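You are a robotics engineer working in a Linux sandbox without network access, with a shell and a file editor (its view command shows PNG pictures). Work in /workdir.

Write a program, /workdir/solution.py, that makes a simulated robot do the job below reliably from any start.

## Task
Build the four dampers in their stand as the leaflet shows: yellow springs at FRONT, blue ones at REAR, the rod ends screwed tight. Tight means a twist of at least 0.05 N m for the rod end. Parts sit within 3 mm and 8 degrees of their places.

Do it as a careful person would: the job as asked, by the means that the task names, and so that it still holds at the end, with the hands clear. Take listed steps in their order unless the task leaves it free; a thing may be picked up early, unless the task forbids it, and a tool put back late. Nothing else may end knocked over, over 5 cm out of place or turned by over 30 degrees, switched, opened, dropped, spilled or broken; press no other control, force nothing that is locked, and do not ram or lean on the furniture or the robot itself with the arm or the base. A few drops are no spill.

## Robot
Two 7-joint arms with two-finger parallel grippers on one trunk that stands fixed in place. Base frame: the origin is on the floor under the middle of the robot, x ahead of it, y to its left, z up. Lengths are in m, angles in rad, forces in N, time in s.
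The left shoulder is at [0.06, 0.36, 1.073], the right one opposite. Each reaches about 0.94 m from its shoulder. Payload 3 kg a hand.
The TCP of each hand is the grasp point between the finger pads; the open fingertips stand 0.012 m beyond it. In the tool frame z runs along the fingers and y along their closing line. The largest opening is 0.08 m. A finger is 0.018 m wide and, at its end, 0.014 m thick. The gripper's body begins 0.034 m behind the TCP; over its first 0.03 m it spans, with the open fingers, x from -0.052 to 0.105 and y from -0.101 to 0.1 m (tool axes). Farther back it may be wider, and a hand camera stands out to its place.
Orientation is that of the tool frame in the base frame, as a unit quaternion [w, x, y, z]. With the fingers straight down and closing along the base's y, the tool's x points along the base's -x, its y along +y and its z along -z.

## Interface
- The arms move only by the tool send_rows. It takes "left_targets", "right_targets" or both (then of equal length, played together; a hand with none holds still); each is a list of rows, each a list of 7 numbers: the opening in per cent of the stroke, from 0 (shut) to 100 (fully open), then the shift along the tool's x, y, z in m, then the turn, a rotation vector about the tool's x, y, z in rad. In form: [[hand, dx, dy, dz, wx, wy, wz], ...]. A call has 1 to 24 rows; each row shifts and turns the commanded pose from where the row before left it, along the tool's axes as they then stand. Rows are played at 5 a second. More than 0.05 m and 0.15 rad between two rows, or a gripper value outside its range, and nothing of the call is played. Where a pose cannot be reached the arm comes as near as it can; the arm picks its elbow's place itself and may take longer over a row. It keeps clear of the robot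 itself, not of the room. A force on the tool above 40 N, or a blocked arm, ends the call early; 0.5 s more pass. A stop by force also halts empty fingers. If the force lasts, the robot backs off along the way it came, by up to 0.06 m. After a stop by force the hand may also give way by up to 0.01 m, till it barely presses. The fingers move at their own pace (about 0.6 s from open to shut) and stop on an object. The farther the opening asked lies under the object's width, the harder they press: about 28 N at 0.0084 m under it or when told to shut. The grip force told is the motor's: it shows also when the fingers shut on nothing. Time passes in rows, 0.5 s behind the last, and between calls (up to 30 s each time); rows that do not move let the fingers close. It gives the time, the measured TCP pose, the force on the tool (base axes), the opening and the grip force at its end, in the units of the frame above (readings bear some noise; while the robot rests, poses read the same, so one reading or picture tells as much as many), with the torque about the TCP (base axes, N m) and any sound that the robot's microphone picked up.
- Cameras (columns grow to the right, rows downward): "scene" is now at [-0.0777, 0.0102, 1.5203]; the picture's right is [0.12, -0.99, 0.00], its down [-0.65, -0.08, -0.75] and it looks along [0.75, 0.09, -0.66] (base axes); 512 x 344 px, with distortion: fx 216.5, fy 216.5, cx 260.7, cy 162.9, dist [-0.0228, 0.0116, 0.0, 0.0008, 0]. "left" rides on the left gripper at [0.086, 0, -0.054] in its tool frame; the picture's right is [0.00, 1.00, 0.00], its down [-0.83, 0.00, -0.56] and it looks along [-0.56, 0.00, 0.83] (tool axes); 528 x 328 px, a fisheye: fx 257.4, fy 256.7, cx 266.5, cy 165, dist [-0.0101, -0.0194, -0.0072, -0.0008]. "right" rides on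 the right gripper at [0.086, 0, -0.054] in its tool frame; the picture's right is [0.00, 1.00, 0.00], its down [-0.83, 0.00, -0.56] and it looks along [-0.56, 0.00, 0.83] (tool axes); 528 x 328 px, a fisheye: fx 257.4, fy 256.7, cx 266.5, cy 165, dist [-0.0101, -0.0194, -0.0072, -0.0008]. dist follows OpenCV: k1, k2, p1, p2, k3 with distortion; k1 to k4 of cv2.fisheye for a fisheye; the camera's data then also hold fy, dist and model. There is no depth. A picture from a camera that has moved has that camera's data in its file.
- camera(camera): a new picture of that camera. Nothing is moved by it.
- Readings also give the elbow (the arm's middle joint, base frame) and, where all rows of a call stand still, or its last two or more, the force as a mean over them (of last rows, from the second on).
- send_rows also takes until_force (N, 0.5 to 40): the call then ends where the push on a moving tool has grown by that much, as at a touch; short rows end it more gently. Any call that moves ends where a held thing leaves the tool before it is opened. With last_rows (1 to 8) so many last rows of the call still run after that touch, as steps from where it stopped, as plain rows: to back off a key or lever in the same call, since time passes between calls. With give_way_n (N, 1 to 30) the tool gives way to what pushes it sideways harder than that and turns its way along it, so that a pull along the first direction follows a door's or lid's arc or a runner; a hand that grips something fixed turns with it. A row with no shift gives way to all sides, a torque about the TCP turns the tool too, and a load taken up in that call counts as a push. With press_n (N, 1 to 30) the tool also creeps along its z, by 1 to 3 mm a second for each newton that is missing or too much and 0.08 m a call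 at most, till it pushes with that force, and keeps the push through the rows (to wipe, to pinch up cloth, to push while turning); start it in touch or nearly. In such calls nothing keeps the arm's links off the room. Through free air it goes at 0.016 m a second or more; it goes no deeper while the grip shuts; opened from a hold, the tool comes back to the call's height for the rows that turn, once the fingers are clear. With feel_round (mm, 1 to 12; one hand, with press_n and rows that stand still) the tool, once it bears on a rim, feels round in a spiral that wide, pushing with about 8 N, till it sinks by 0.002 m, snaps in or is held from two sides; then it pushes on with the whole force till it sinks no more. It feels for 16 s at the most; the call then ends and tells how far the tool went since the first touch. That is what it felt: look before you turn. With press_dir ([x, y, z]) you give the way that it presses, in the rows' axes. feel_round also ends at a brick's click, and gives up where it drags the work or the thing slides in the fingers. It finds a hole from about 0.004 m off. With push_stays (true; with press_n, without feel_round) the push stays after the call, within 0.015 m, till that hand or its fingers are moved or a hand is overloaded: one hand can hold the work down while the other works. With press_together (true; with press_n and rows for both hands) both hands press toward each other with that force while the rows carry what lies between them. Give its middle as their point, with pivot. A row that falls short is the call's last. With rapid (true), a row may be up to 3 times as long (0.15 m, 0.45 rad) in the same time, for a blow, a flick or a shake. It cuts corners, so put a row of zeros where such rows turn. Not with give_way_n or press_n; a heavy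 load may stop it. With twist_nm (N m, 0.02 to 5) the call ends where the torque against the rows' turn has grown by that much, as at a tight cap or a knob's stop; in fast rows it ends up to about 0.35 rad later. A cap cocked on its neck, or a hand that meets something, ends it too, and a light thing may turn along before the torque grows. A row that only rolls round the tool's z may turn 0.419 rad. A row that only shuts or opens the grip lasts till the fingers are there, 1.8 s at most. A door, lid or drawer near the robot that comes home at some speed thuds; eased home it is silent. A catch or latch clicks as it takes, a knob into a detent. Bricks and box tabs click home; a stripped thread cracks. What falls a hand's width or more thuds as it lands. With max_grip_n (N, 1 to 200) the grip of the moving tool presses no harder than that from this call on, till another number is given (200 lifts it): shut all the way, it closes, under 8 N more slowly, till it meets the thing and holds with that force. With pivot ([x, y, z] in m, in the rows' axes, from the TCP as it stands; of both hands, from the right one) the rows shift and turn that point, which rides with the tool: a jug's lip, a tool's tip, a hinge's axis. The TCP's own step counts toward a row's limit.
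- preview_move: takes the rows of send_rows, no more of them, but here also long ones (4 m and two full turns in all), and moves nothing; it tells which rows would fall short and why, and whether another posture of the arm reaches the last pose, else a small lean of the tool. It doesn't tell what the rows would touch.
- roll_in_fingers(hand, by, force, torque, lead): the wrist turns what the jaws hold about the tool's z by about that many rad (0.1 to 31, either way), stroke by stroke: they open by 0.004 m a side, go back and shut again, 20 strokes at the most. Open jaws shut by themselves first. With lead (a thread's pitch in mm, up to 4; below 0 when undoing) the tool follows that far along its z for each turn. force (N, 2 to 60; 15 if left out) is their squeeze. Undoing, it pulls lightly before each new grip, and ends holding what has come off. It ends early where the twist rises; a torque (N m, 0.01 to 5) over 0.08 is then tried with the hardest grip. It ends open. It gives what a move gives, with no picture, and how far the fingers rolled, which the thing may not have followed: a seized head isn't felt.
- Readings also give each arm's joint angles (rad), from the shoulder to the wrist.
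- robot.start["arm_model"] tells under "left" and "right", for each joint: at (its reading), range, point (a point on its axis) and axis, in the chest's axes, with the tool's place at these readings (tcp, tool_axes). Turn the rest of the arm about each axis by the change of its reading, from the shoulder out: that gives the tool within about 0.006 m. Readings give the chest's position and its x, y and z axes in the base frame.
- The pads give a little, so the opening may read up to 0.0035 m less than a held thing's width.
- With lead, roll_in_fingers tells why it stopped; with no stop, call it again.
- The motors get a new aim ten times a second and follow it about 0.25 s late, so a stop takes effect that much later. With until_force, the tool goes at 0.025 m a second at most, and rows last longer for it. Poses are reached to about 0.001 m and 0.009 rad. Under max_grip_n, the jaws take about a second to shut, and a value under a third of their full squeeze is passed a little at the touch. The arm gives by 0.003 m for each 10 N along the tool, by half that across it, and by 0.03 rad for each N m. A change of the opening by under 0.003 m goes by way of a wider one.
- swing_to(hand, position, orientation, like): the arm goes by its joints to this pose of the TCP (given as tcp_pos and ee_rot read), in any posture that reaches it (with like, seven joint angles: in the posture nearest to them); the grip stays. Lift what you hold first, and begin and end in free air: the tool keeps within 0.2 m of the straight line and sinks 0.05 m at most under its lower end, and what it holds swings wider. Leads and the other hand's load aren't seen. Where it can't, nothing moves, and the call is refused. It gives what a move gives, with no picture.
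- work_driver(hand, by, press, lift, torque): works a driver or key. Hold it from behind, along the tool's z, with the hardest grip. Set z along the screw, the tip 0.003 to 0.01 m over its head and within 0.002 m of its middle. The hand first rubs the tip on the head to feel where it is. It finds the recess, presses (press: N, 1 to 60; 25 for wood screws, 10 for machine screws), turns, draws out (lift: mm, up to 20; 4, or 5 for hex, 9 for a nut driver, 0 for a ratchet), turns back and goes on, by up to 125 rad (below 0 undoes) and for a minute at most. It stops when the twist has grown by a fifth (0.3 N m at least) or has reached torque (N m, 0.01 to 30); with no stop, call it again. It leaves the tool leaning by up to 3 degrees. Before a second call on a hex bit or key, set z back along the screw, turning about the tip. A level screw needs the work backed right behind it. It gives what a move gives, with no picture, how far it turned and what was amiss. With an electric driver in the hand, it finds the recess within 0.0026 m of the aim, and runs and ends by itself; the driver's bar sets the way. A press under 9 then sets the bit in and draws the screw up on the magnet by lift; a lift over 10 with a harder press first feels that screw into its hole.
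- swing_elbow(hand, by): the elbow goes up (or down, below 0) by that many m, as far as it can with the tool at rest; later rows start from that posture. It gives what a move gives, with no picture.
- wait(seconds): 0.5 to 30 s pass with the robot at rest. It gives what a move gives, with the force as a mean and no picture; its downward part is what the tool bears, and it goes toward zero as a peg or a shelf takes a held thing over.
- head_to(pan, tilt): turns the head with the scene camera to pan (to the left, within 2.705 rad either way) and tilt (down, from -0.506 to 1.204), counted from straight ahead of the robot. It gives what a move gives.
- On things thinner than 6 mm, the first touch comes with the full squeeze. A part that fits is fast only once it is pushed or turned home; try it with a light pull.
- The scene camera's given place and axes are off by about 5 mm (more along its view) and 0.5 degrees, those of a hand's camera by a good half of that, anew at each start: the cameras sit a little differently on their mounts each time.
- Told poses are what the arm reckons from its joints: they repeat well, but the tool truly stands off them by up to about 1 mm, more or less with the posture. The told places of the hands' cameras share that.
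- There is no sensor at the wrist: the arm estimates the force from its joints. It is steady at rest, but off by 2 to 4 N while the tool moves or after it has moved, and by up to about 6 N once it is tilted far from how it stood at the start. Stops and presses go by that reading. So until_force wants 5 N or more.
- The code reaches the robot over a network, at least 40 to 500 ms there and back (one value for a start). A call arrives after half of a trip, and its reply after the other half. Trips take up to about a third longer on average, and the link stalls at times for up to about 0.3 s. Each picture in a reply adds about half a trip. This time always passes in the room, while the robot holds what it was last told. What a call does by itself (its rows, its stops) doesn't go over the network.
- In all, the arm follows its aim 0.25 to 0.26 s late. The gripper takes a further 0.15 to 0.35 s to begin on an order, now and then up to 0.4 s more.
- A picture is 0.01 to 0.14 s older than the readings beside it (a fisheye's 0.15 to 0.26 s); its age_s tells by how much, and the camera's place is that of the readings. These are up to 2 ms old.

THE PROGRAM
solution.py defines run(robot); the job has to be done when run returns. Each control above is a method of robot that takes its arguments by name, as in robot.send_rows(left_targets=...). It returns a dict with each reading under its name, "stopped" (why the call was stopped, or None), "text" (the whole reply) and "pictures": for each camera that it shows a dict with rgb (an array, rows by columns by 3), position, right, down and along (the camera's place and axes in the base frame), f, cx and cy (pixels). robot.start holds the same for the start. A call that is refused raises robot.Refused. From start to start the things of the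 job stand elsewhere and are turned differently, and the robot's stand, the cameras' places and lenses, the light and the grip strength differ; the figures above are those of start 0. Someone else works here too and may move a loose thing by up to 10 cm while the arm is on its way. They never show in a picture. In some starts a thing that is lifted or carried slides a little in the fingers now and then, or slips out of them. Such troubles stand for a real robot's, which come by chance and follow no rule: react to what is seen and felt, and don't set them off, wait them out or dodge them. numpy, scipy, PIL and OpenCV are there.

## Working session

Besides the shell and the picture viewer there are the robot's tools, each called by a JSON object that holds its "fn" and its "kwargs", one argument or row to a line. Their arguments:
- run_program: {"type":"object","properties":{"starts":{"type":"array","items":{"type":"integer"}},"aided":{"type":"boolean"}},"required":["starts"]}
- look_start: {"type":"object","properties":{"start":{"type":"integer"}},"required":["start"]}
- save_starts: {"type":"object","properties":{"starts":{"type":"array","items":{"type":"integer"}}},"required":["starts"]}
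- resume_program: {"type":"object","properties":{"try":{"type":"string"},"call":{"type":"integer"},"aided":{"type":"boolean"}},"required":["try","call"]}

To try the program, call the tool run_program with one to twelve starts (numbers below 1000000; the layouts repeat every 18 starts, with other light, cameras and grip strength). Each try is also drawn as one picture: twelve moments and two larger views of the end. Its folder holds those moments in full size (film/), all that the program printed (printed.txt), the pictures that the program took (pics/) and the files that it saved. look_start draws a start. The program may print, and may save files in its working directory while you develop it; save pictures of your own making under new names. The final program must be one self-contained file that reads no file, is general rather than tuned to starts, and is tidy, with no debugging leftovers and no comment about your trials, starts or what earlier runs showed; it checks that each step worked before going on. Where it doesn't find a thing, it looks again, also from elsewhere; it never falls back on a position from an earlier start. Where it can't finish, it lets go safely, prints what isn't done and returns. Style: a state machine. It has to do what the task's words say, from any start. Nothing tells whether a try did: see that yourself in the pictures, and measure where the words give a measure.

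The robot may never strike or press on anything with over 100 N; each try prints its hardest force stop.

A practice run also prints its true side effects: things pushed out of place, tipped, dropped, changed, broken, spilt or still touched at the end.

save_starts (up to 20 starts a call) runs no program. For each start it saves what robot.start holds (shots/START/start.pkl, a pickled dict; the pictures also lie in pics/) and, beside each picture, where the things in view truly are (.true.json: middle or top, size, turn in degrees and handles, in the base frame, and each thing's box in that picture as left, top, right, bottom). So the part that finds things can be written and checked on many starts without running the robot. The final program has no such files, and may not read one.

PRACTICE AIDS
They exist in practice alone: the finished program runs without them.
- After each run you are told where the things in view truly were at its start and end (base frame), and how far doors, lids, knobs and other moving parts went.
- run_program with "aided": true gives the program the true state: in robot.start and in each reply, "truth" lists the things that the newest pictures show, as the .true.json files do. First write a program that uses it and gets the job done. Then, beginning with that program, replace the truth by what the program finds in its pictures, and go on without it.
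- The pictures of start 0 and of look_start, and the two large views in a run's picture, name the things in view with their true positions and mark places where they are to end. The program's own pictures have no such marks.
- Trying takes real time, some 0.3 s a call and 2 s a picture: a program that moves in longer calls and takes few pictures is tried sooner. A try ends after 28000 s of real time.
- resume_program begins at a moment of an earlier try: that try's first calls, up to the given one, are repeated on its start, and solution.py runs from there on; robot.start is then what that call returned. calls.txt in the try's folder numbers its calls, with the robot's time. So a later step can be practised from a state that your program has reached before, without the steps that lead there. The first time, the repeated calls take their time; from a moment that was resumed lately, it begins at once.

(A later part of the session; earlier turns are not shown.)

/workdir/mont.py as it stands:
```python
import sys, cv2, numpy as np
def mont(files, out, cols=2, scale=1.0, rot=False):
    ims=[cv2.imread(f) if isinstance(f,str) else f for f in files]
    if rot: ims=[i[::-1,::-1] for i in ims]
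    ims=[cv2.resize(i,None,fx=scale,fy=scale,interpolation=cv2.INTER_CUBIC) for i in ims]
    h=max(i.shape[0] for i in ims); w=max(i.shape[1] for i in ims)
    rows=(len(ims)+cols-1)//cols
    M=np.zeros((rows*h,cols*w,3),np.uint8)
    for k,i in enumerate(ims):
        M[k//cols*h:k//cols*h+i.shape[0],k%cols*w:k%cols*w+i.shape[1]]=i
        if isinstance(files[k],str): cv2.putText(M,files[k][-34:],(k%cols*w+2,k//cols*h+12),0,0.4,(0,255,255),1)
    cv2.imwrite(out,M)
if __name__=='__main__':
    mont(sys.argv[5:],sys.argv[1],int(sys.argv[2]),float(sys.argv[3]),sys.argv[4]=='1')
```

View /workdir/tmp/a.png

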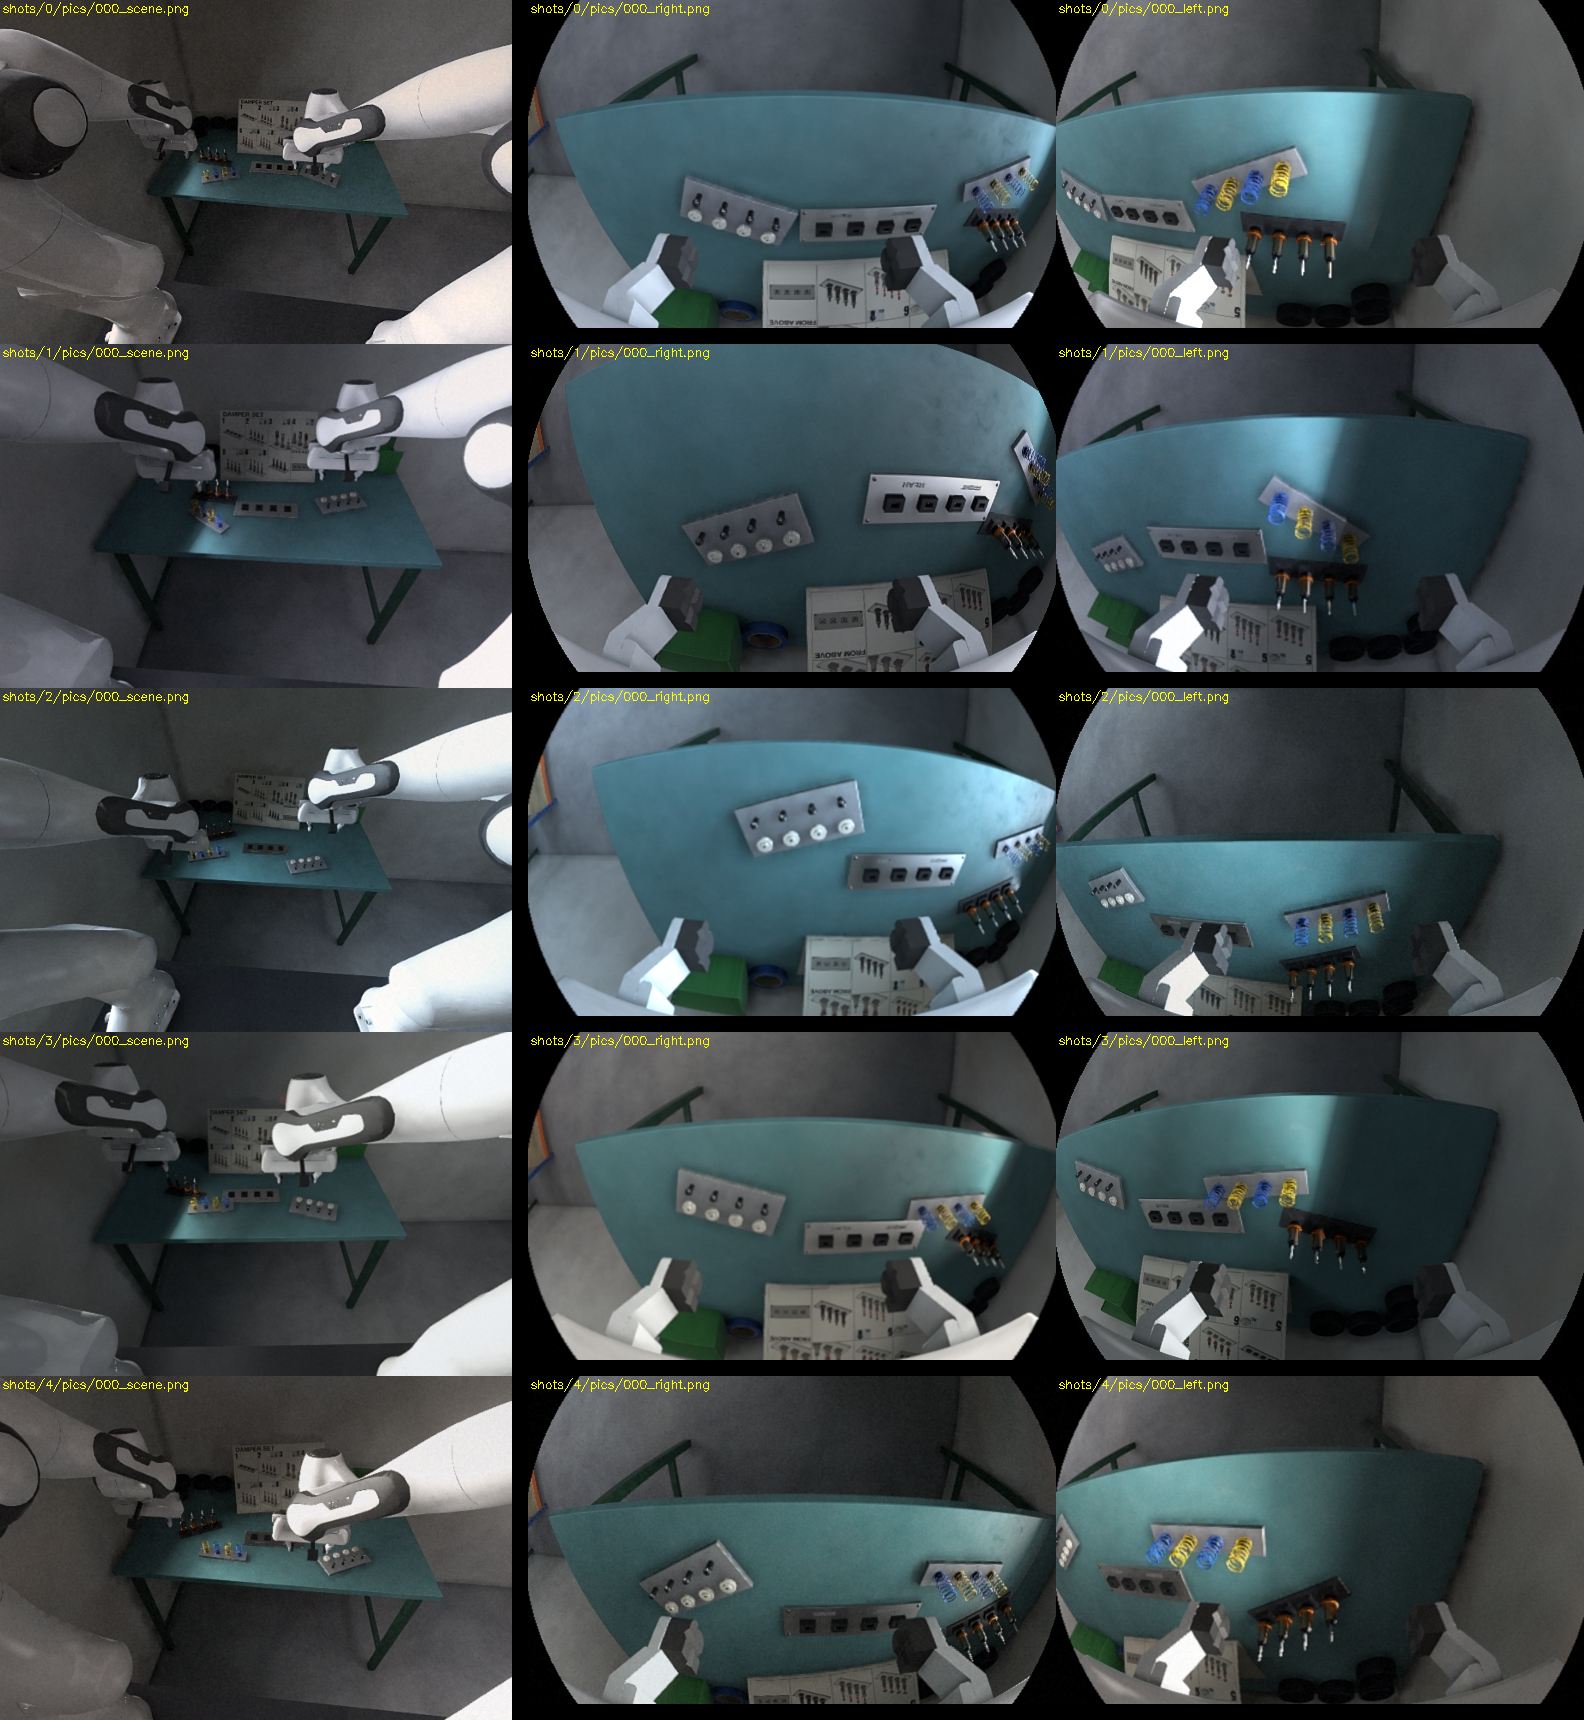

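```bash
cd /workdir; mkdir -p dev; cat > dev/base.py <<'E'
import numpy as np, cv2, pickle, os
from scipy.spatial.transform import Rotation as Rot

def pose(r, h):
    q = r[h + '_ee_rot']
    return np.array(r[h + '_tcp_pos'], float), Rot.from_quat([q[1], q[2], q[3], q[0]]).as_matrix()

DOWN = np.diag([-1.0, 1.0, -1.0])
def orient(yaw=0.0, pitch=0.0):
    """pitch>0: fingers point away from the robot"""
    return Rot.from_euler('z', yaw).as_matrix() @ Rot.from_euler('y', -pitch).as_matrix() @ DOWN

class Bot:
    def __init__(s, robot):
        s.robot = robot; s.r = robot.start
        s.grip = {h: min(100, s.r[h + '_gripper_width'] / 0.08 * 100) if s.r[h+'_grasp_force']<2 else 0 for h in ('left', 'right')}
        s.n = 0
    def rows(s, h, p, R=None, grip=None, step=0.04, astep=0.12, tail=0):
        p0, R0 = pose(s.r, h)
        if R is None: R = R0
        if grip is not None: s.grip[h] = grip
        w = Rot.from_matrix(R0.T @ R).as_rotvec(); d = np.asarray(p) - p0
        n = int(max(1, np.ceil(np.linalg.norm(d) / step), np.ceil(np.linalg.norm(w) / astep)))
        out = []
        for i in range(n):
            Ri = R0 @ Rot.from_rotvec(w * i / n).as_matrix()
            out.append([float(s.grip[h])] + (Ri.T @ d / n).tolist() + (w / n).tolist())
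        return out + [[float(s.grip[h])] + [0.0] * 6] * tail
    def send(s, h, rows, **kw):
        for i in range(0, len(rows), 24):
            s.r = s.robot.send_rows(**{h + '_targets': rows[i:i + 24]}, **kw)
            if s.r['stopped']: print('STOPPED', s.r['stopped']); break
        return s.r
    def move(s, h, p, R=None, grip=None, step=0.04, astep=0.12, tail=0, **kw):
        s.send(h, s.rows(h, p, R, grip, step, astep, tail), **kw)
        p1, R1 = pose(s.r, h)
        print('move', h, 't=%.1f' % s.r['time'], np.round(p1, 4), 'err mm', np.round((p1 - p) * 1e3, 1), 'rot', None if R is None else np.round(Rot.from_matrix(R1 @ R.T).as_rotvec(), 4), 'F', s.r[h + '_contact_force'], 'T', s.r[h+'_torque'], 'w', s.r[h + '_gripper_width'], s.r[h + '_grasp_force'], list(s.r['pictures']))
        return s.r
    def hand(s, h, g, **kw):
        s.grip[h] = g
        s.send(h, [[float(g), 0, 0, 0, 0, 0, 0]], **kw)
        s.show(h, 'hand')
    def show(s, h, tag=''):
        print(tag, h, 't=%.1f' % s.r['time'], s.r[h+'_tcp_pos'], 'F', s.r[h + '_contact_force'], 'T', s.r[h+'_torque'], 'w', s.r[h + '_gripper_width'], s.r[h + '_grasp_force'])
    def pic(s, c, name=None):
        r = s.robot.camera(camera=c)
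        s.n += 1
        pickle.dump(dict(r), open('shot_%03d_%s.pkl' % (s.n, name or c), 'wb'))
        return r
E
cat > dev/e1.py <<'E'
def run(robot):
    b = Bot(robot)
    print(os.getcwd(), os.listdir('.'))
    print(robot.start['truth'][:2] if 'truth' in robot.start else None)
    b.move('right', [0.70, -0.02, 0.93], orient(0, 0.75))
    print(b.r['text']); print(b.r.keys())
    r = b.pic('right'); print(r['text']); print(r.keys())
    for y in (-0.03, 0.08, 0.19):
        for z in (0.93, 0.85):
            b.move('right', [0.80, y, z], orient(0, 0.8)) if y<0.15 else b.move('right', [0.80, y-0.05, z+0.02], orient(0.2, 0.8))
            b.pic('right')
        b.move('right', [0.80, y if y<0.15 else y-0.05, 0.93], orient(0, 0.8))
    b.move('right', [0.72, 0.03, 0.88], orient(0, 0)); b.pic('right')
    b.move('right', [0.72, 0.03, 0.80], orient(0, 0)); b.pic('right')
    b.move('right', [0.70, -0.19, 0.82], orient(-0.38, 0)); b.pic('right')
    b.move('right', [0.67, -0.17, 0.79], orient(-0.38, 0.3)); b.pic('right')
    b.move('right', [0.6, -0.2, 0.95], orient(0, 0))
    b.move('left', [0.65, 0.29, 0.84], orient(0.33, 0)); b.pic('left')
    b.move('left', [0.65, 0.29, 0.9], orient(0.33, 0))
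    b.move('left', [0.77, 0.36, 0.87], orient(-0.12, 0)); b.pic('left')
    b.move('left', [0.75, 0.36, 0.85], orient(-0.12, 0.25)); b.pic('left')
    b.pic('scene')
E
cat dev/base.py dev/e1.py > solution.py
```

```text
(no output)
```

{"fn": "run_program", "kwargs": {
  "starts": [0],
  "aided": true
}}

```text
start 0: the program ran to its end; ended at 37 s after 34 calls; force stops 0; side effects: none; picture: runs/003_start0/film.png
truly, at the start (base frame, m): damper body middle [0.791, 0.429, 0.793], turned -97.0 degrees; damper spring middle [0.643, 0.36, 0.778], turned -71.0 degrees; spring cup middle [0.78, -0.146, 0.758], turned -112.0 degrees; damper body middle [0.786, 0.385, 0.793], turned -97.0 degrees; damper spring middle [0.672, 0.277, 0.778], turned -71.0 degrees; spring cup middle [0.764, -0.187, 0.758], turned -112.0 degrees; damper body middle [0.781, 0.341, 0.793], turned -97.0 degrees; damper spring middle [0.686, 0.236, 0.778], turned -71.0 degrees; spring cup middle [0.747, -0.227, 0.758], turned -112.0 degrees; damper body middle [0.776, 0.298, 0.793], turned -97.0 degrees; damper spring middle [0.658, 0.319, 0.778], turned -71.0 degrees; spring cup middle [0.73, -0.268, 0.758], turned -112.0 degrees; rod end middle [0.74, -0.129, 0.765], turned -112.0 degrees; rod end middle [0.723, -0.17, 0.765], turned -112.0 degrees; rod end middle [0.706, -0.211, 0.765], turned -112.0 degrees; rod end middle [0.689, -0.251, 0.765], turned -112.0 degrees
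truly, at the end (base frame, m): damper body middle [0.791, 0.429, 0.793], turned -97.0 degrees; damper spring middle [0.643, 0.36, 0.778], turned -71.0 degrees; spring cup middle [0.78, -0.146, 0.758], turned -112.0 degrees; damper body middle [0.786, 0.385, 0.793], turned -97.0 degrees; damper spring middle [0.672, 0.277, 0.778], turned -71.0 degrees; spring cup middle [0.764, -0.187, 0.758], turned -112.0 degrees; damper body middle [0.781, 0.341, 0.793], turned -97.0 degrees; damper spring middle [0.686, 0.236, 0.778], turned -71.0 degrees; spring cup middle [0.747, -0.227, 0.758], turned -112.0 degrees; damper body middle [0.776, 0.298, 0.793], turned -97.0 degrees; damper spring middle [0.658, 0.319, 0.778], turned -71.0 degrees; spring cup middle [0.73, -0.268, 0.758], turned -112.0 degrees; rod end middle [0.74, -0.129, 0.765], turned -112.0 degrees; rod end middle [0.723, -0.17, 0.765], turned -112.0 degrees; rod end middle [0.706, -0.211, 0.765], turned -112.0 degrees; rod end middle [0.689, -0.251, 0.765], turned -112.0 degrees
0008 -0.0082  0.0018] F [0.4, 2.7, -0.2] T [-0.28, 0.04, -0.02] w 0.0801 0.0 []
move right t=7.5 [ 0.8006 -0.0301  0.9291] err mm [ 0.6 -0.1 -0.9] rot [-0.0034  0.0007  0.0029] F [2.8, 2.4, -1.8] T [-0.31, 0.2, -0.17] w 0.0801 0.2 []
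move right t=8.9 [0.8005 0.0793 0.9315] err mm [ 0.5 -0.7  1.5] rot [ 0.0031  0.0033 -0.0074] F [1.4, 2.8, -0.3] T [-0.45, 0.18, -0.14] w 0.0801 0.0 []
move right t=10.9 [0.7998 0.081  0.8505] err mm [-0.2  1.   0.5] rot [-0.0034 -0.0056  0.0029] F [1.0, 2.0, -0.3] T [-0.39, 0.14, 0.09] w 0.0801 0.0 []
move right t=12.5 [0.8002 0.0788 0.9293] err mm [ 0.2 -1.2 -0.7] rot [0.0018 0.0078 0.0008] F [1.0, 1.9, -1.3] T [-0.46, -0.02, -0.06] w 0.0801 0.1 []
move right t=13.9 [0.8002 0.1407 0.9503] err mm [0.2 0.7 0.3] rot [ 0.0007 -0.0005 -0.0062] F [1.9, 3.0, -1.0] T [-0.35, 0.02, -0.08] w 0.0801 0.1 []
move right t=15.7 [0.8001 0.1414 0.8704] err mm [0.1 1.4 0.4] rot [ 0.0032 -0.001   0.0036] F [0.1, 0.9, -0.7] T [-0.1, 0.11, 0.19] w 0.0801 0.1 []
move right t=17.3 [0.7999 0.1383 0.929 ] err mm [-0.1 -1.7 -1. ] rot [-0.0026 -0.003   0.0011] F [1.5, 1.3, -1.5] T [-0.28, -0.1, -0.02] w 0.0801 0.1 []
move right t=19.6 [0.7204 0.0304 0.8812] err mm [0.4 0.4 1.2] rot [0.004 0.    0.002] F [1.1, 1.8, -1.7] T [-0.18, 0.28, 0.15] w 0.0801 0.1 []
move right t=21.7 [0.7205 0.0296 0.7989] err mm [ 0.5 -0.4 -1.1] rot [-0.004  0.     0.002] F [0.7, 0.8, -1.3] T [-0.16, -0.02, 0.01] w 0.0801 0.0 []
move right t=24.3 [ 0.6983 -0.1895  0.8202] err mm [-1.7  0.5  0.2] rot [-0.0016  0.0023 -0.0022] F [1.5, 3.1, -0.7] T [-0.28, 0.18, 0.1] w 0.0801 0.1 []
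move right t=26.1 [ 0.6702 -0.17    0.7895] err mm [ 0.2  0.  -0.5] rot [ 0.003   0.0009 -0.0021] F [0.7, 1.0, -1.1] T [-0.12, 0.14, -0.04] w 0.0801 0.0 []
move right t=28.5 [ 0.5992 -0.1993  0.9506] err mm [-0.8  0.7  0.6] rot [ 0.    -0.006  0.002] F [1.1, 0.4, -1.4] T [-0.02, 0.19, -0.08] w 0.0801 0.2 []
move left t=30.5 [0.6503 0.2903 0.8399] err mm [ 0.3  0.3 -0.1] rot [0.002  0.0003 0.0056] F [-1.5, 1.3, -0.4] T [-0.04, -0.14, 0.09] w 0.0801 0.0 []
move left t=32.1 [0.6494 0.2904 0.8996] err mm [-0.6  0.4 -0.4] rot [-0.0013 -0.0043 -0.0046] F [-1.1, -0.2, -0.7] T [0.08, -0.05, -0.09] w 0.0801 0.1 []
move left t=33.8 [0.77   0.3596 0.8708] err mm [ 0.  -0.4  0.8] rot [-0.0057  0.0044 -0.0061] F [0.0, -1.1, 0.4] T [0.15, 0.0, -0.14] w 0.0801 0.1 []
move left t=35.6 [0.7507 0.3599 0.8494] err mm [ 0.7 -0.1 -0.6] rot [0.0084 0.0025 0.0061] F [-1.2, 0.0, 0.8] T [-0.04, -0.17, -0.04] w 0.0801 0.1 []
```

```bash
cd /workdir; ls -R runs/003_start0; head -c 5000 runs/003_start0/printed.txt; head -20 runs/003_start0/calls.txt | cut -c1-200
```

```text
runs/003_start0:
calls.txt
film
film.png
pics
printed.txt
shot_001_right.pkl
shot_002_right.pkl
shot_003_right.pkl
shot_004_right.pkl
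shot_005_right.pkl
shot_006_right.pkl
shot_007_right.pkl
shot_008_right.pkl
shot_009_right.pkl
shot_010_right.pkl
shot_011_right.pkl
shot_012_left.pkl
shot_013_left.pkl
shot_014_left.pkl
shot_015_scene.pkl
solution.py

runs/003_start0/film:
00_0s.png
01_6s.png
02_6s.png
03_11s.png
04_16s.png
05_22s.png
06_22s.png
07_28s.png
08_34s.png
09_36s.png
10_36s.png
11_37s.png

runs/003_start0/pics:
000_left.json
000_left.png
000_right.json
000_right.png
000_scene.json
000_scene.png
002_right.json
002_right.png
004_right.json
004_right.png
007_right.json
007_right.png
010_right.json
010_right.png
013_right.json
013_right.png
016_right.json
016_right.png
018_right.json
018_right.png
022_right.json
022_right.png
025_right.json
025_right.png
027_right.json
027_right.png
029_right.json
029_right.png
033_left.json
033_left.png
037_left.json
037_left.png
039_left.json
039_left.png
040_scene.json
040_scene.png
/workdir/runs/003_start0 ['.link', 'solution.py', 'printed.txt', 'pics']
[{'name': 'damper body', 'centre': [0.791, 0.429, 0.793], 'size': [0.026, 0.026, 0.097], 'yaw': -97.0, 'tilt': 0, 'foot_top_z': [0.745, 0.842]}, {'name': 'damper spring', 'centre': [0.643, 0.36, 0.778], 'size': [0.024, 0.024, 0.052], 'yaw': -71.0, 'tilt': 0, 'foot_top_z': [0.752, 0.804]}]
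move right t=2.1 [ 0.6999 -0.021   0.93  ] err mm [-0.1 -1.   0. ] rot [-0.0019  0.0001 -0.0007] F [-0.4, 1.7, -1.1] T [-0.2, -0.15, 0.01] w 0.0801 0.1 []
time: 2.1
left_tcp_pos: [0.5257, 0.4175, 0.9973]
left_ee_rot: [0.0, 0.001, 1.0, 0.0]
left_contact_force: [-0.4, -0.4, 0.2]
left_torque: [0.05, -0.05, 0.01]
left_gripper_width: 0.0801
left_grasp_force: 0.0
left_joint angles: [-0.138, -0.134, 0.014, 2.431, 0.003, 0.845, -0.127]
left_elbow: [0.099, 0.3639, 1.3971]
right_tcp_pos: [0.6999, -0.021, 0.93]
right_ee_rot: [0.366, 0.0, 0.93, -0.001]
right_contact_force: [-0.4, 1.7, -1.1]
right_torque: [-0.2, -0.15, 0.01]
right_gripper_width: 0.0801
right_grasp_force: 0.1
right_joint angles: [0.808, 0.574, -0.398, 1.85, -1.025, 0.175, 1.51]
right_elbow: [0.2459, -0.2119, 1.2969]
right joints allow a turn about the tool's z of: [2.094, -5.236]
chest position: [-0.0001, -0.0004, 1.0729]
chest axes: [[1.0, 0.0, 0.0001], [0.0, 1.0, 0.0002], [-0.0001, -0.0002, 1.0]]
head pan, tilt: [0.117, 0.717]
dict_keys(['stopped', 'text', 'time', 'left_tcp_pos', 'left_ee_rot', 'left_contact_force', 'left_torque', 'left_gripper_width', 'left_grasp_force', 'left_joint angles', 'left_elbow', 'right_tcp_pos', 'right_ee_rot', 'right_contact_force', 'right_torque', 'right_gripper_width', 'right_grasp_force', 'right_joint angles', 'right_elbow', "right joints allow a turn about the tool's z of", 'chest position', 'chest axes', 'head pan, tilt', 'truth', 'pictures'])
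taken
dict_keys(['stopped', 'text', 'taken', 'truth', 'pictures'])
move right t=3.9 [ 0.7993 -0.0287  0.93  ] err mm [-0.7  1.3  0. ] rot [0.0037 0.0052 0.0016] F [1.3, 2.5, -1.4] T [-0.13, 0.06, -0.23] w 0.0801 0.0 []
move right t=5.7 [ 0.8008 -0.0306  0.8497] err mm [ 0.8 -0.6 -0.3] rot [-0.0008 -0.0082  0.0018] F [0.4, 2.7, -0.2] T [-0.28, 0.04, -0.02] w 0.0801 0.0 []
move right t=7.5 [ 0.8006 -0.0301  0.9291] err mm [ 0.6 -0.1 -0.9] rot [-0.0034  0.0007  0.0029] F [2.8, 2.4, -1.8] T [-0.31, 0.2, -0.17] w 0.0801 0.2 []
move right t=8.9 [0.8005 0.0793 0.9315] err mm [ 0.5 -0.7  1.5] rot [ 0.0031  0.0033 -0.0074] F [1.4, 2.8, -0.3] T [-0.45, 0.18, -0.14] w 0.0801 0.0 []
move right t=10.9 [0.7998 0.081  0.8505] err mm [-0.2  1.   0.5] rot [-0.0034 -0.0056  0.0029] F [1.0, 2.0, -0.3] T [-0.39, 0.14, 0.09] w 0.0801 0.0 []
move right t=12.5 [0.8002 0.0788 0.9293] err mm [ 0.2 -1.2 -0.7] rot [0.0018 0.0078 0.0008] F [1.0, 1.9, -1.3] T [-0.46, -0.02, -0.06] w 0.0801 0.1 []
move right t=13.9 [0.8002 0.1407 0.9503] err mm [0.2 0.7 0.3] rot [ 0.0007 -0.0005 -0.0062] F [1.9, 3.0, -1.0] T [-0.35, 0.02, -0.08] w 0.0801 0.1 []
move right t=15.7 [0.8001 0.1414 0.8704] err mm [0.1 1.4 0.4] rot [ 0.0032 -0.001   0.0036] F [0.1, 0.9, -0.7] T [-0.1, 0.11, 0.19] w 0.0801 0.1 []
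move right t=17.3 [0.7999 0.1383 0.929 ] err mm [-0.1 -1.7 -1. ] rot [-0.0026 -0.003   0.0011] F [1.5, 1.3, -1.5] T [-0.28, -0.1, -0.02] w 0.0801 0.1 []
move right t=19.6 [0.7204 0.0304 0.8812] err mm [0.4 0.4 1.2] rot [0.004 0.    0.002] F [1.1, 1.8, -1.7] T [-0.18, 0.28, 0.15] w 0.0801 0.1 []
move right t=21.7 [0.7205 0.0296 0.7989] err mm [ 0.5 -0.4 -1.1] rot [-0.004  0.     0.002] F [0.7, 0.8, -1.3] T [-0.16, -0.02, 0.01] w 0.0801 0.0 []
move right t=24.3 [ 0.6983 -0.1895  0.8202] err mm [-1.7  0.5  0.2] rot [-0.0016  0.0023 -0.0022] F [1.5, 3.1, -0.7] T [-0.28, 0.18, 0.1] w 0.0801 0.1 []
move right t=26.1 [ 0.6702 -0.17    0.7895] err mm [ 0.2  0.  -0.5] rot [ 0.003   0.0009 -0.0021] F [0.7, 1.0, -1.1] T [-0.12, 0.14, -0.04] w 0.0801 0.0 []
move right t=28.5 [ 0.5992 -0.1993  0.9506] err mm [-0.8  0.7  0.6] rot [ 0.    -0.006  0.002] F [1.1, 0.4, -1.4] T [-0.02, 0.19, -0.08] w 0.0801 0.2 []
move left t=30.5 [0.6503 0.2903 0.8399] err mm [ 0.3  0.3 -0.1] rot [0.002  0.0003 0.0056] F [-1.5, 1.3, -0.4] T [-0.04, -0.14, 0.09] w 0.0801 0.0 []
move left t=32.1 [0.6494 0.2904 0.8996] err mm [-0.6  0.4 -0.4] rot [-0.0013 -0.0043 -0.0046] F [-1.1, -0.2, -0.7] T [0.08, -0.05, -0.09] w 0.0801 0.1 []
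move left t=33.8 [0.77   0.3596 0.8708] err mm [ 0.  -0.4  0.8] rot [-0.0057  0.0044 -0.0061] F [0.0, -1.1, 0.4] T [0.15, 0.0, -0.14] w 0.0801 0.1 []
move left t=35.6 [0.7507 0.3599 0.8494] err mm [ 0.7 -0.1 -0.6] rot [0.0084 0.0025 0.0061] F [-1.2, 0.0, 0.8] T [-0.04, -0.17, -0.04] w 0.0801 0.1 []
1 2.1 s send_rows
2 2.3 s camera
3 3.9 s send_rows
4 4.2 s camera
5 5.7 s send_rows
6 6.0 s camera
7 7.5 s send_rows
8 8.9 s send_rows
9 9.2 s camera
10 10.9 s send_rows
11 11.2 s camera
12 12.5 s send_rows
13 13.9 s send_rows
14 14.2 s camera
15 15.7 s send_rows
16 15.9 s camera
17 17.3 s send_rows
18 19.6 s send_rows
19 19.9 s camera
20 21.7 s send_rows
```

```bash
cd /workdir; P=runs/003_start0/pics; python3 mont.py tmp/a.png 2 1.8 1 $P/{004,007,010,013,016,018}_right.png;  python3 mont.py tmp/b.png 2 1.8 1 $P/{022,025,027,029}_right.png $P/{033,037,039}_left.png $P/040_scene.png
```

```text
(no output)
```

View /workdir/tmp/a.png

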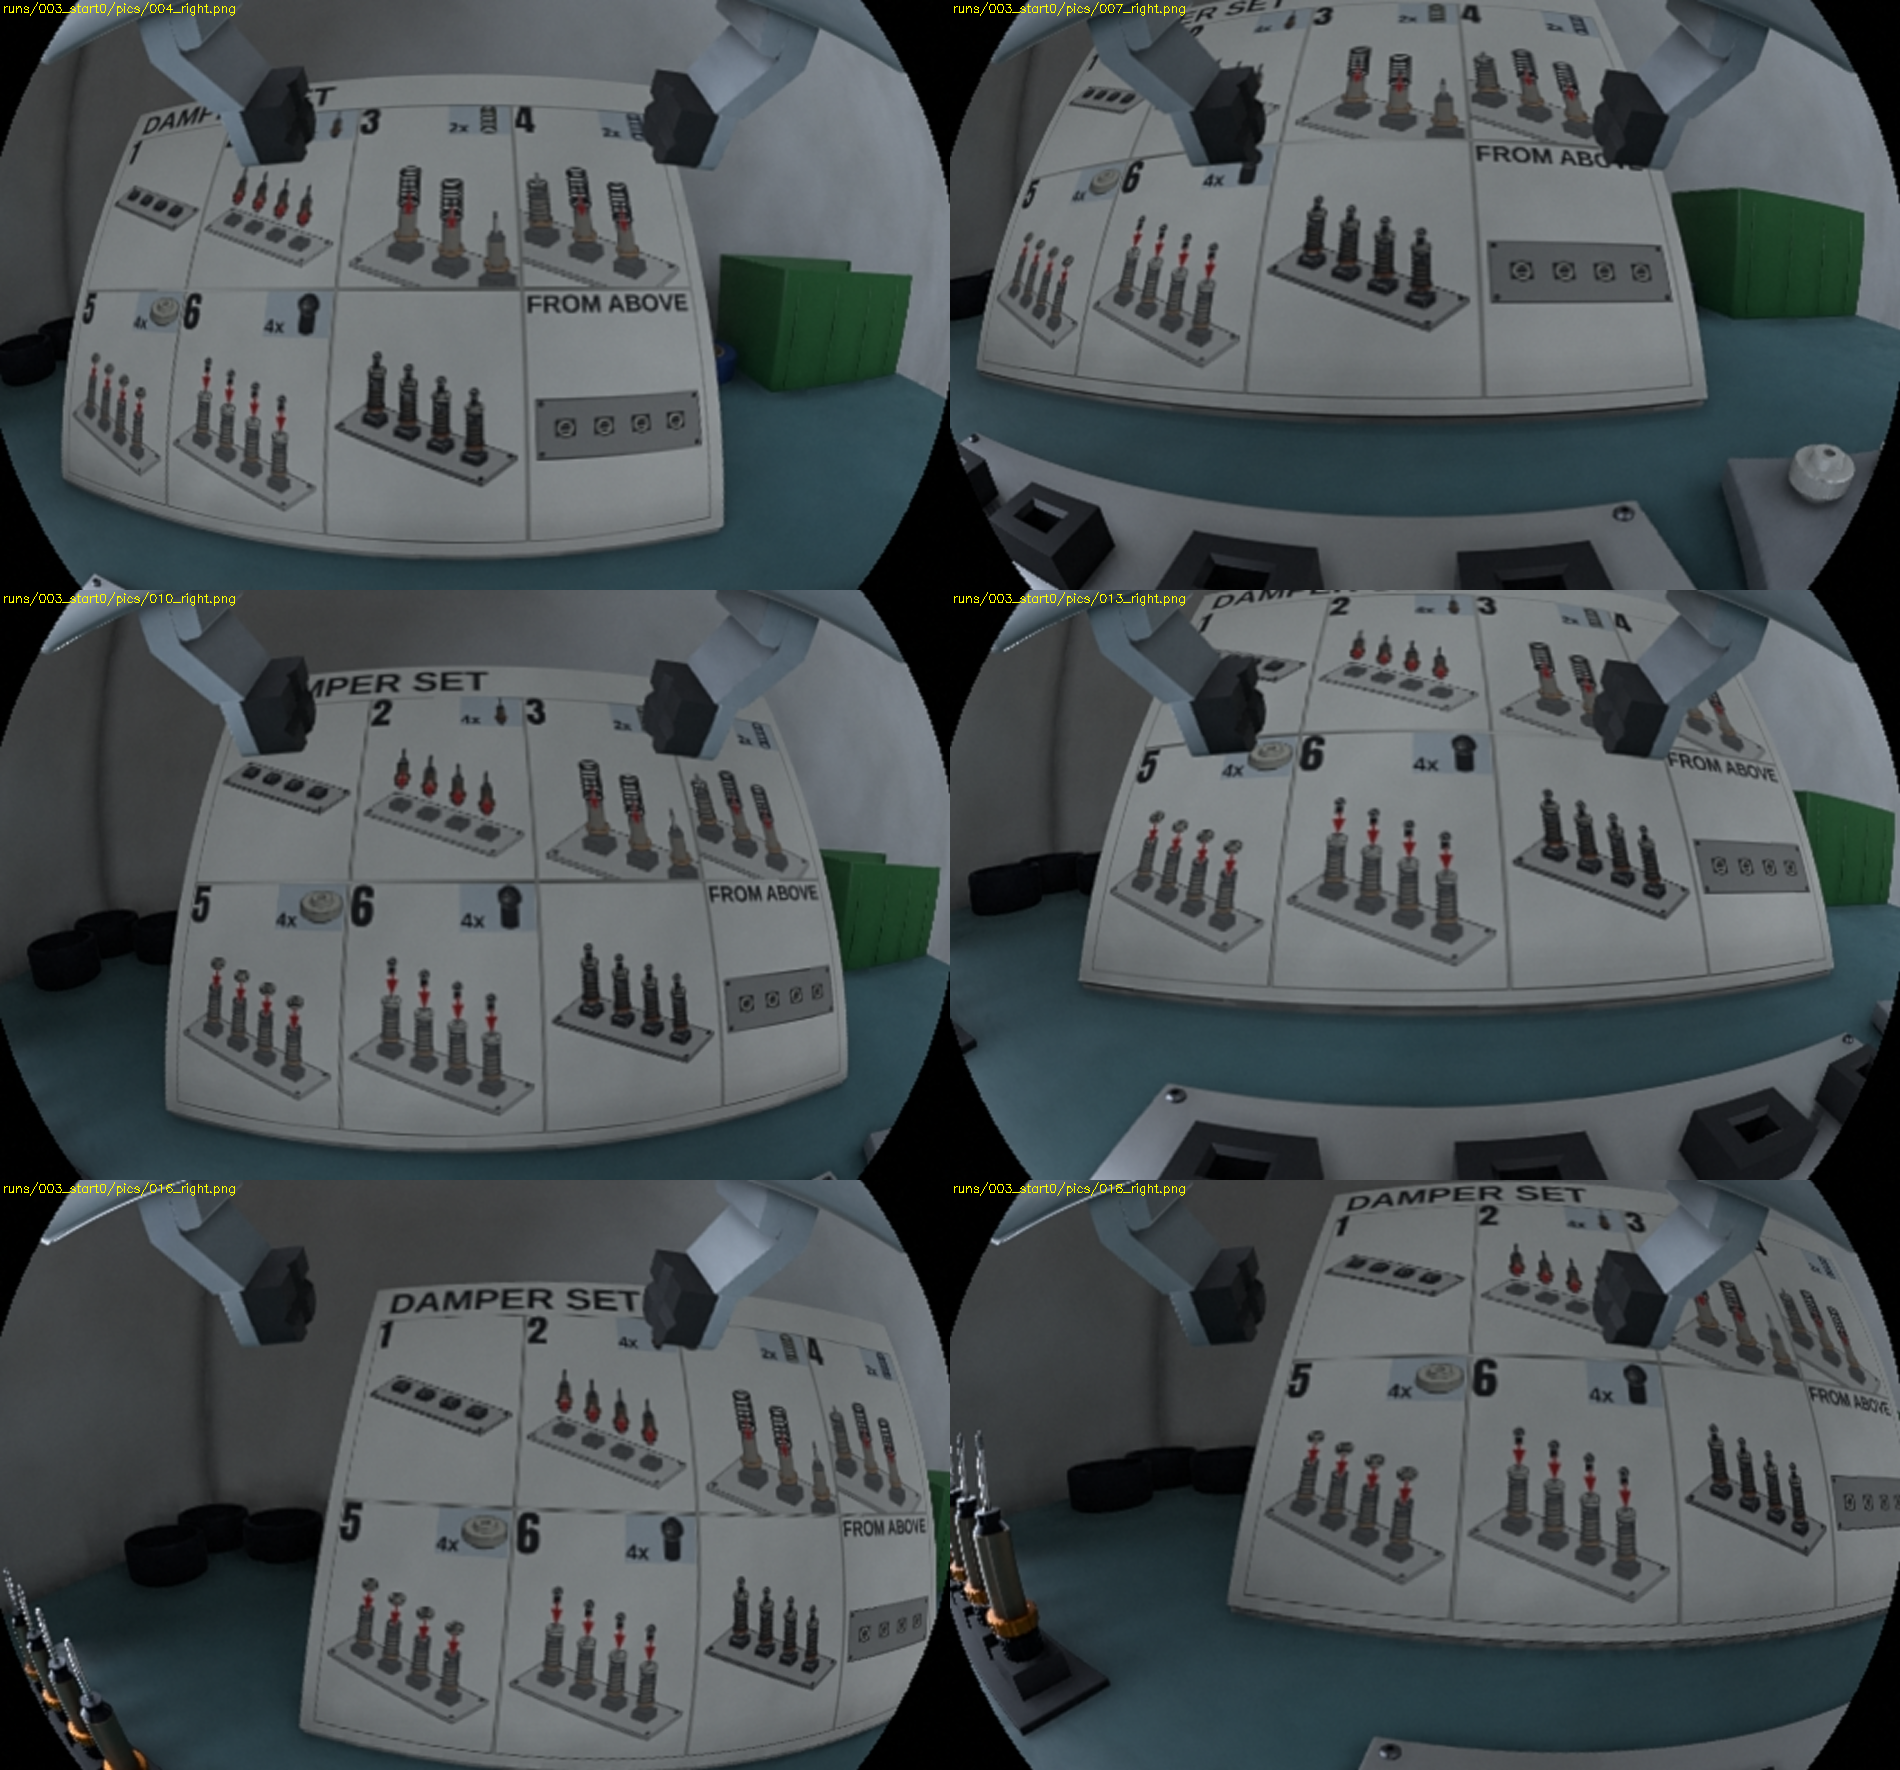

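View /workdir/tmp/b.png

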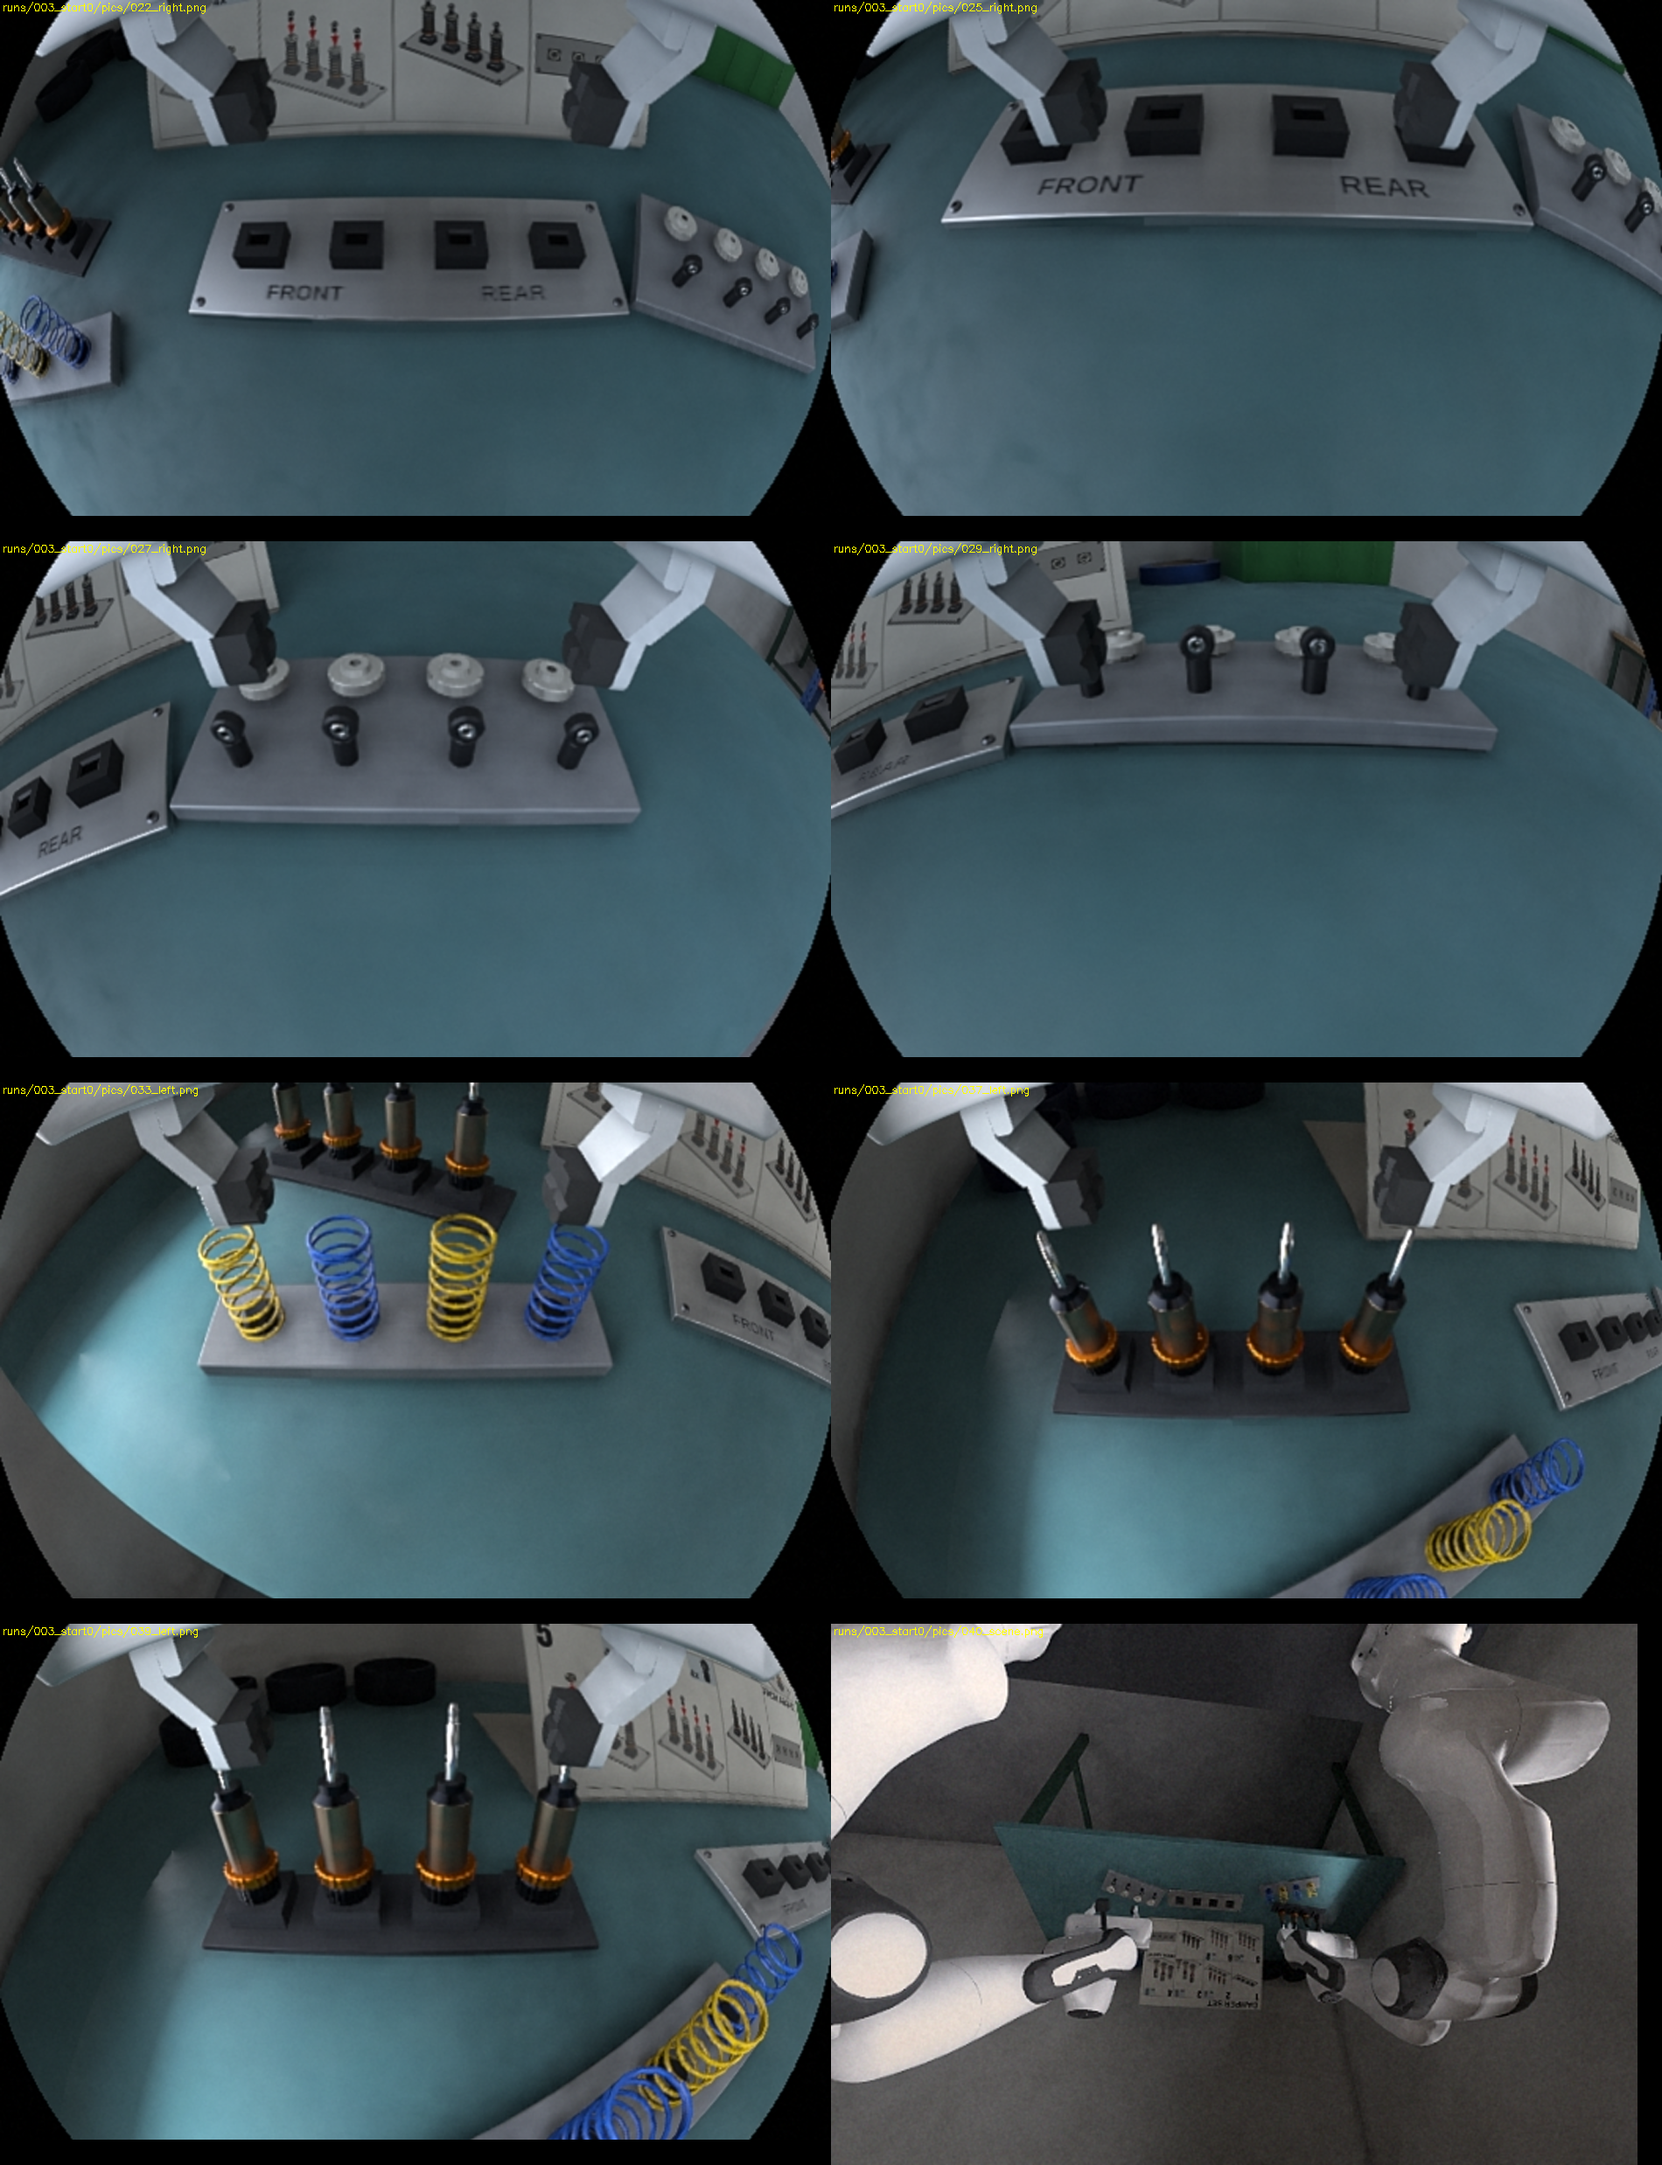

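```bash
cd /workdir; cat > dev/cam.py <<'E'
import numpy as np, cv2, pickle, json
from scipy.spatial.transform import Rotation as Rot
class View:
    def __init__(s, p, corr=None):
        s.p=p; s.rgb=p['rgb']
        R=np.array([p['right'],p['down'],p['along']],float).T
        u,_,vt=np.linalg.svd(R); s.R0=u@vt; s.c0=np.array(p['position'],float)
        s.f=np.array([p['f'],p['fy']]); s.pp=np.array([p['cx'],p['cy']]); s.k=np.array(p['dist']); s.fish=p['model']=='fisheye'
        s.set(np.zeros(6) if corr is None else corr)
    def set(s,corr):
        s.c=s.c0+s.R0@corr[:3]; s.R=s.R0@Rot.from_rotvec(corr[3:6]).as_matrix()
    def proj(s,P):
        return s.projc((np.asarray(P,float)-s.c)@s.R)
    def projc(s,q):
        if s.fish:
            r=np.hypot(q[...,0],q[...,1])+1e-12; t=np.arctan2(r,q[...,2]); t2=np.minimum(t,1.25)**2;k=s.k
            d=t*(1+t2*(k[0]+t2*(k[1]+t2*(k[2]+t2*k[3]))))
            return q[...,:2]*(d/r)[...,None]*s.f+s.pp
        x=q[...,0]/q[...,2];y=q[...,1]/q[...,2];r2=x*x+y*y;k=s.k;g=1+r2*(k[0]+r2*(k[1]+r2*k[4]))
        return np.stack([x*g+2*k[2]*x*y+k[3]*(r2+2*x*x),y*g+k[2]*(r2+2*y*y)+2*k[3]*x*y],-1)*s.f+s.pp
    def rayc(s,uv):
        m=(np.asarray(uv,float)-s.pp)/s.f; d=np.linalg.norm(m,axis=-1)+1e-12; t=d.copy();k=s.k
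        for _ in range(12):
            t2=t*t; t=d/(1+t2*(k[0]+t2*(k[1]+t2*(k[2]+t2*k[3]))))
        return np.concatenate([m*(np.sin(t)/d)[...,None],np.cos(t)[...,None]],-1)
    def ray(s,uv): return s.rayc(uv)@s.R.T
    def onz(s,uv,z):
        r=s.ray(uv); return s.c+r*((z-s.c[2])/r[...,2])[...,None]
    def sample(s,P,interp=cv2.INTER_CUBIC):
        uv=s.proj(P).astype(np.float32); return cv2.remap(s.rgb,uv[...,0],uv[...,1],interp)
    def ortho(s,z,x0,x1,y0,y1,res):
        X,Y=np.meshgrid(np.arange(x1,x0,-res),np.arange(y1,y0,-res),indexing='ij')
        return s.sample(np.stack([X,Y,np.full_like(X,z)],-1))
def load(png):
    p=json.load(open(png[:-4]+'.json')); p['rgb']=cv2.imread(png)[...,::-1].copy(); return View(p)
E
python3 - <<'E'
import sys; sys.path[:0]=['dev','.']
from cam import *; from mont import mont
ims=[]
for i in range(18):
    s=pickle.load(open(f'shots/{i}/start.pkl','rb'))
    a=View(s['pictures']['right']).ortho(0.75,0.5,1.05,-0.45,0.17,0.003); b=View(s['pictures']['left']).ortho(0.75,0.5,1.05,0.17,0.55,0.003)
    im=np.hstack([b,a])[...,::-1].copy(); im=np.clip(im*1.4,0,255).astype(np.uint8)
    for x in (0.6,0.7,0.8,0.9,1.0):
        for y in np.arange(-0.4,0.55,0.1): cv2.circle(im,(int((0.55-y)/0.003),int((1.05-x)/0.003)),1,(0,0,255) if abs(y)<.01 or x==0.8 else (0,255,255),-1)
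    cv2.putText(im,str(i),(2,175),0,0.5,(0,255,255)); ims.append(im)
mont(ims,'tmp/a.png',4,1.0)
E
```

```text
(no output)
```

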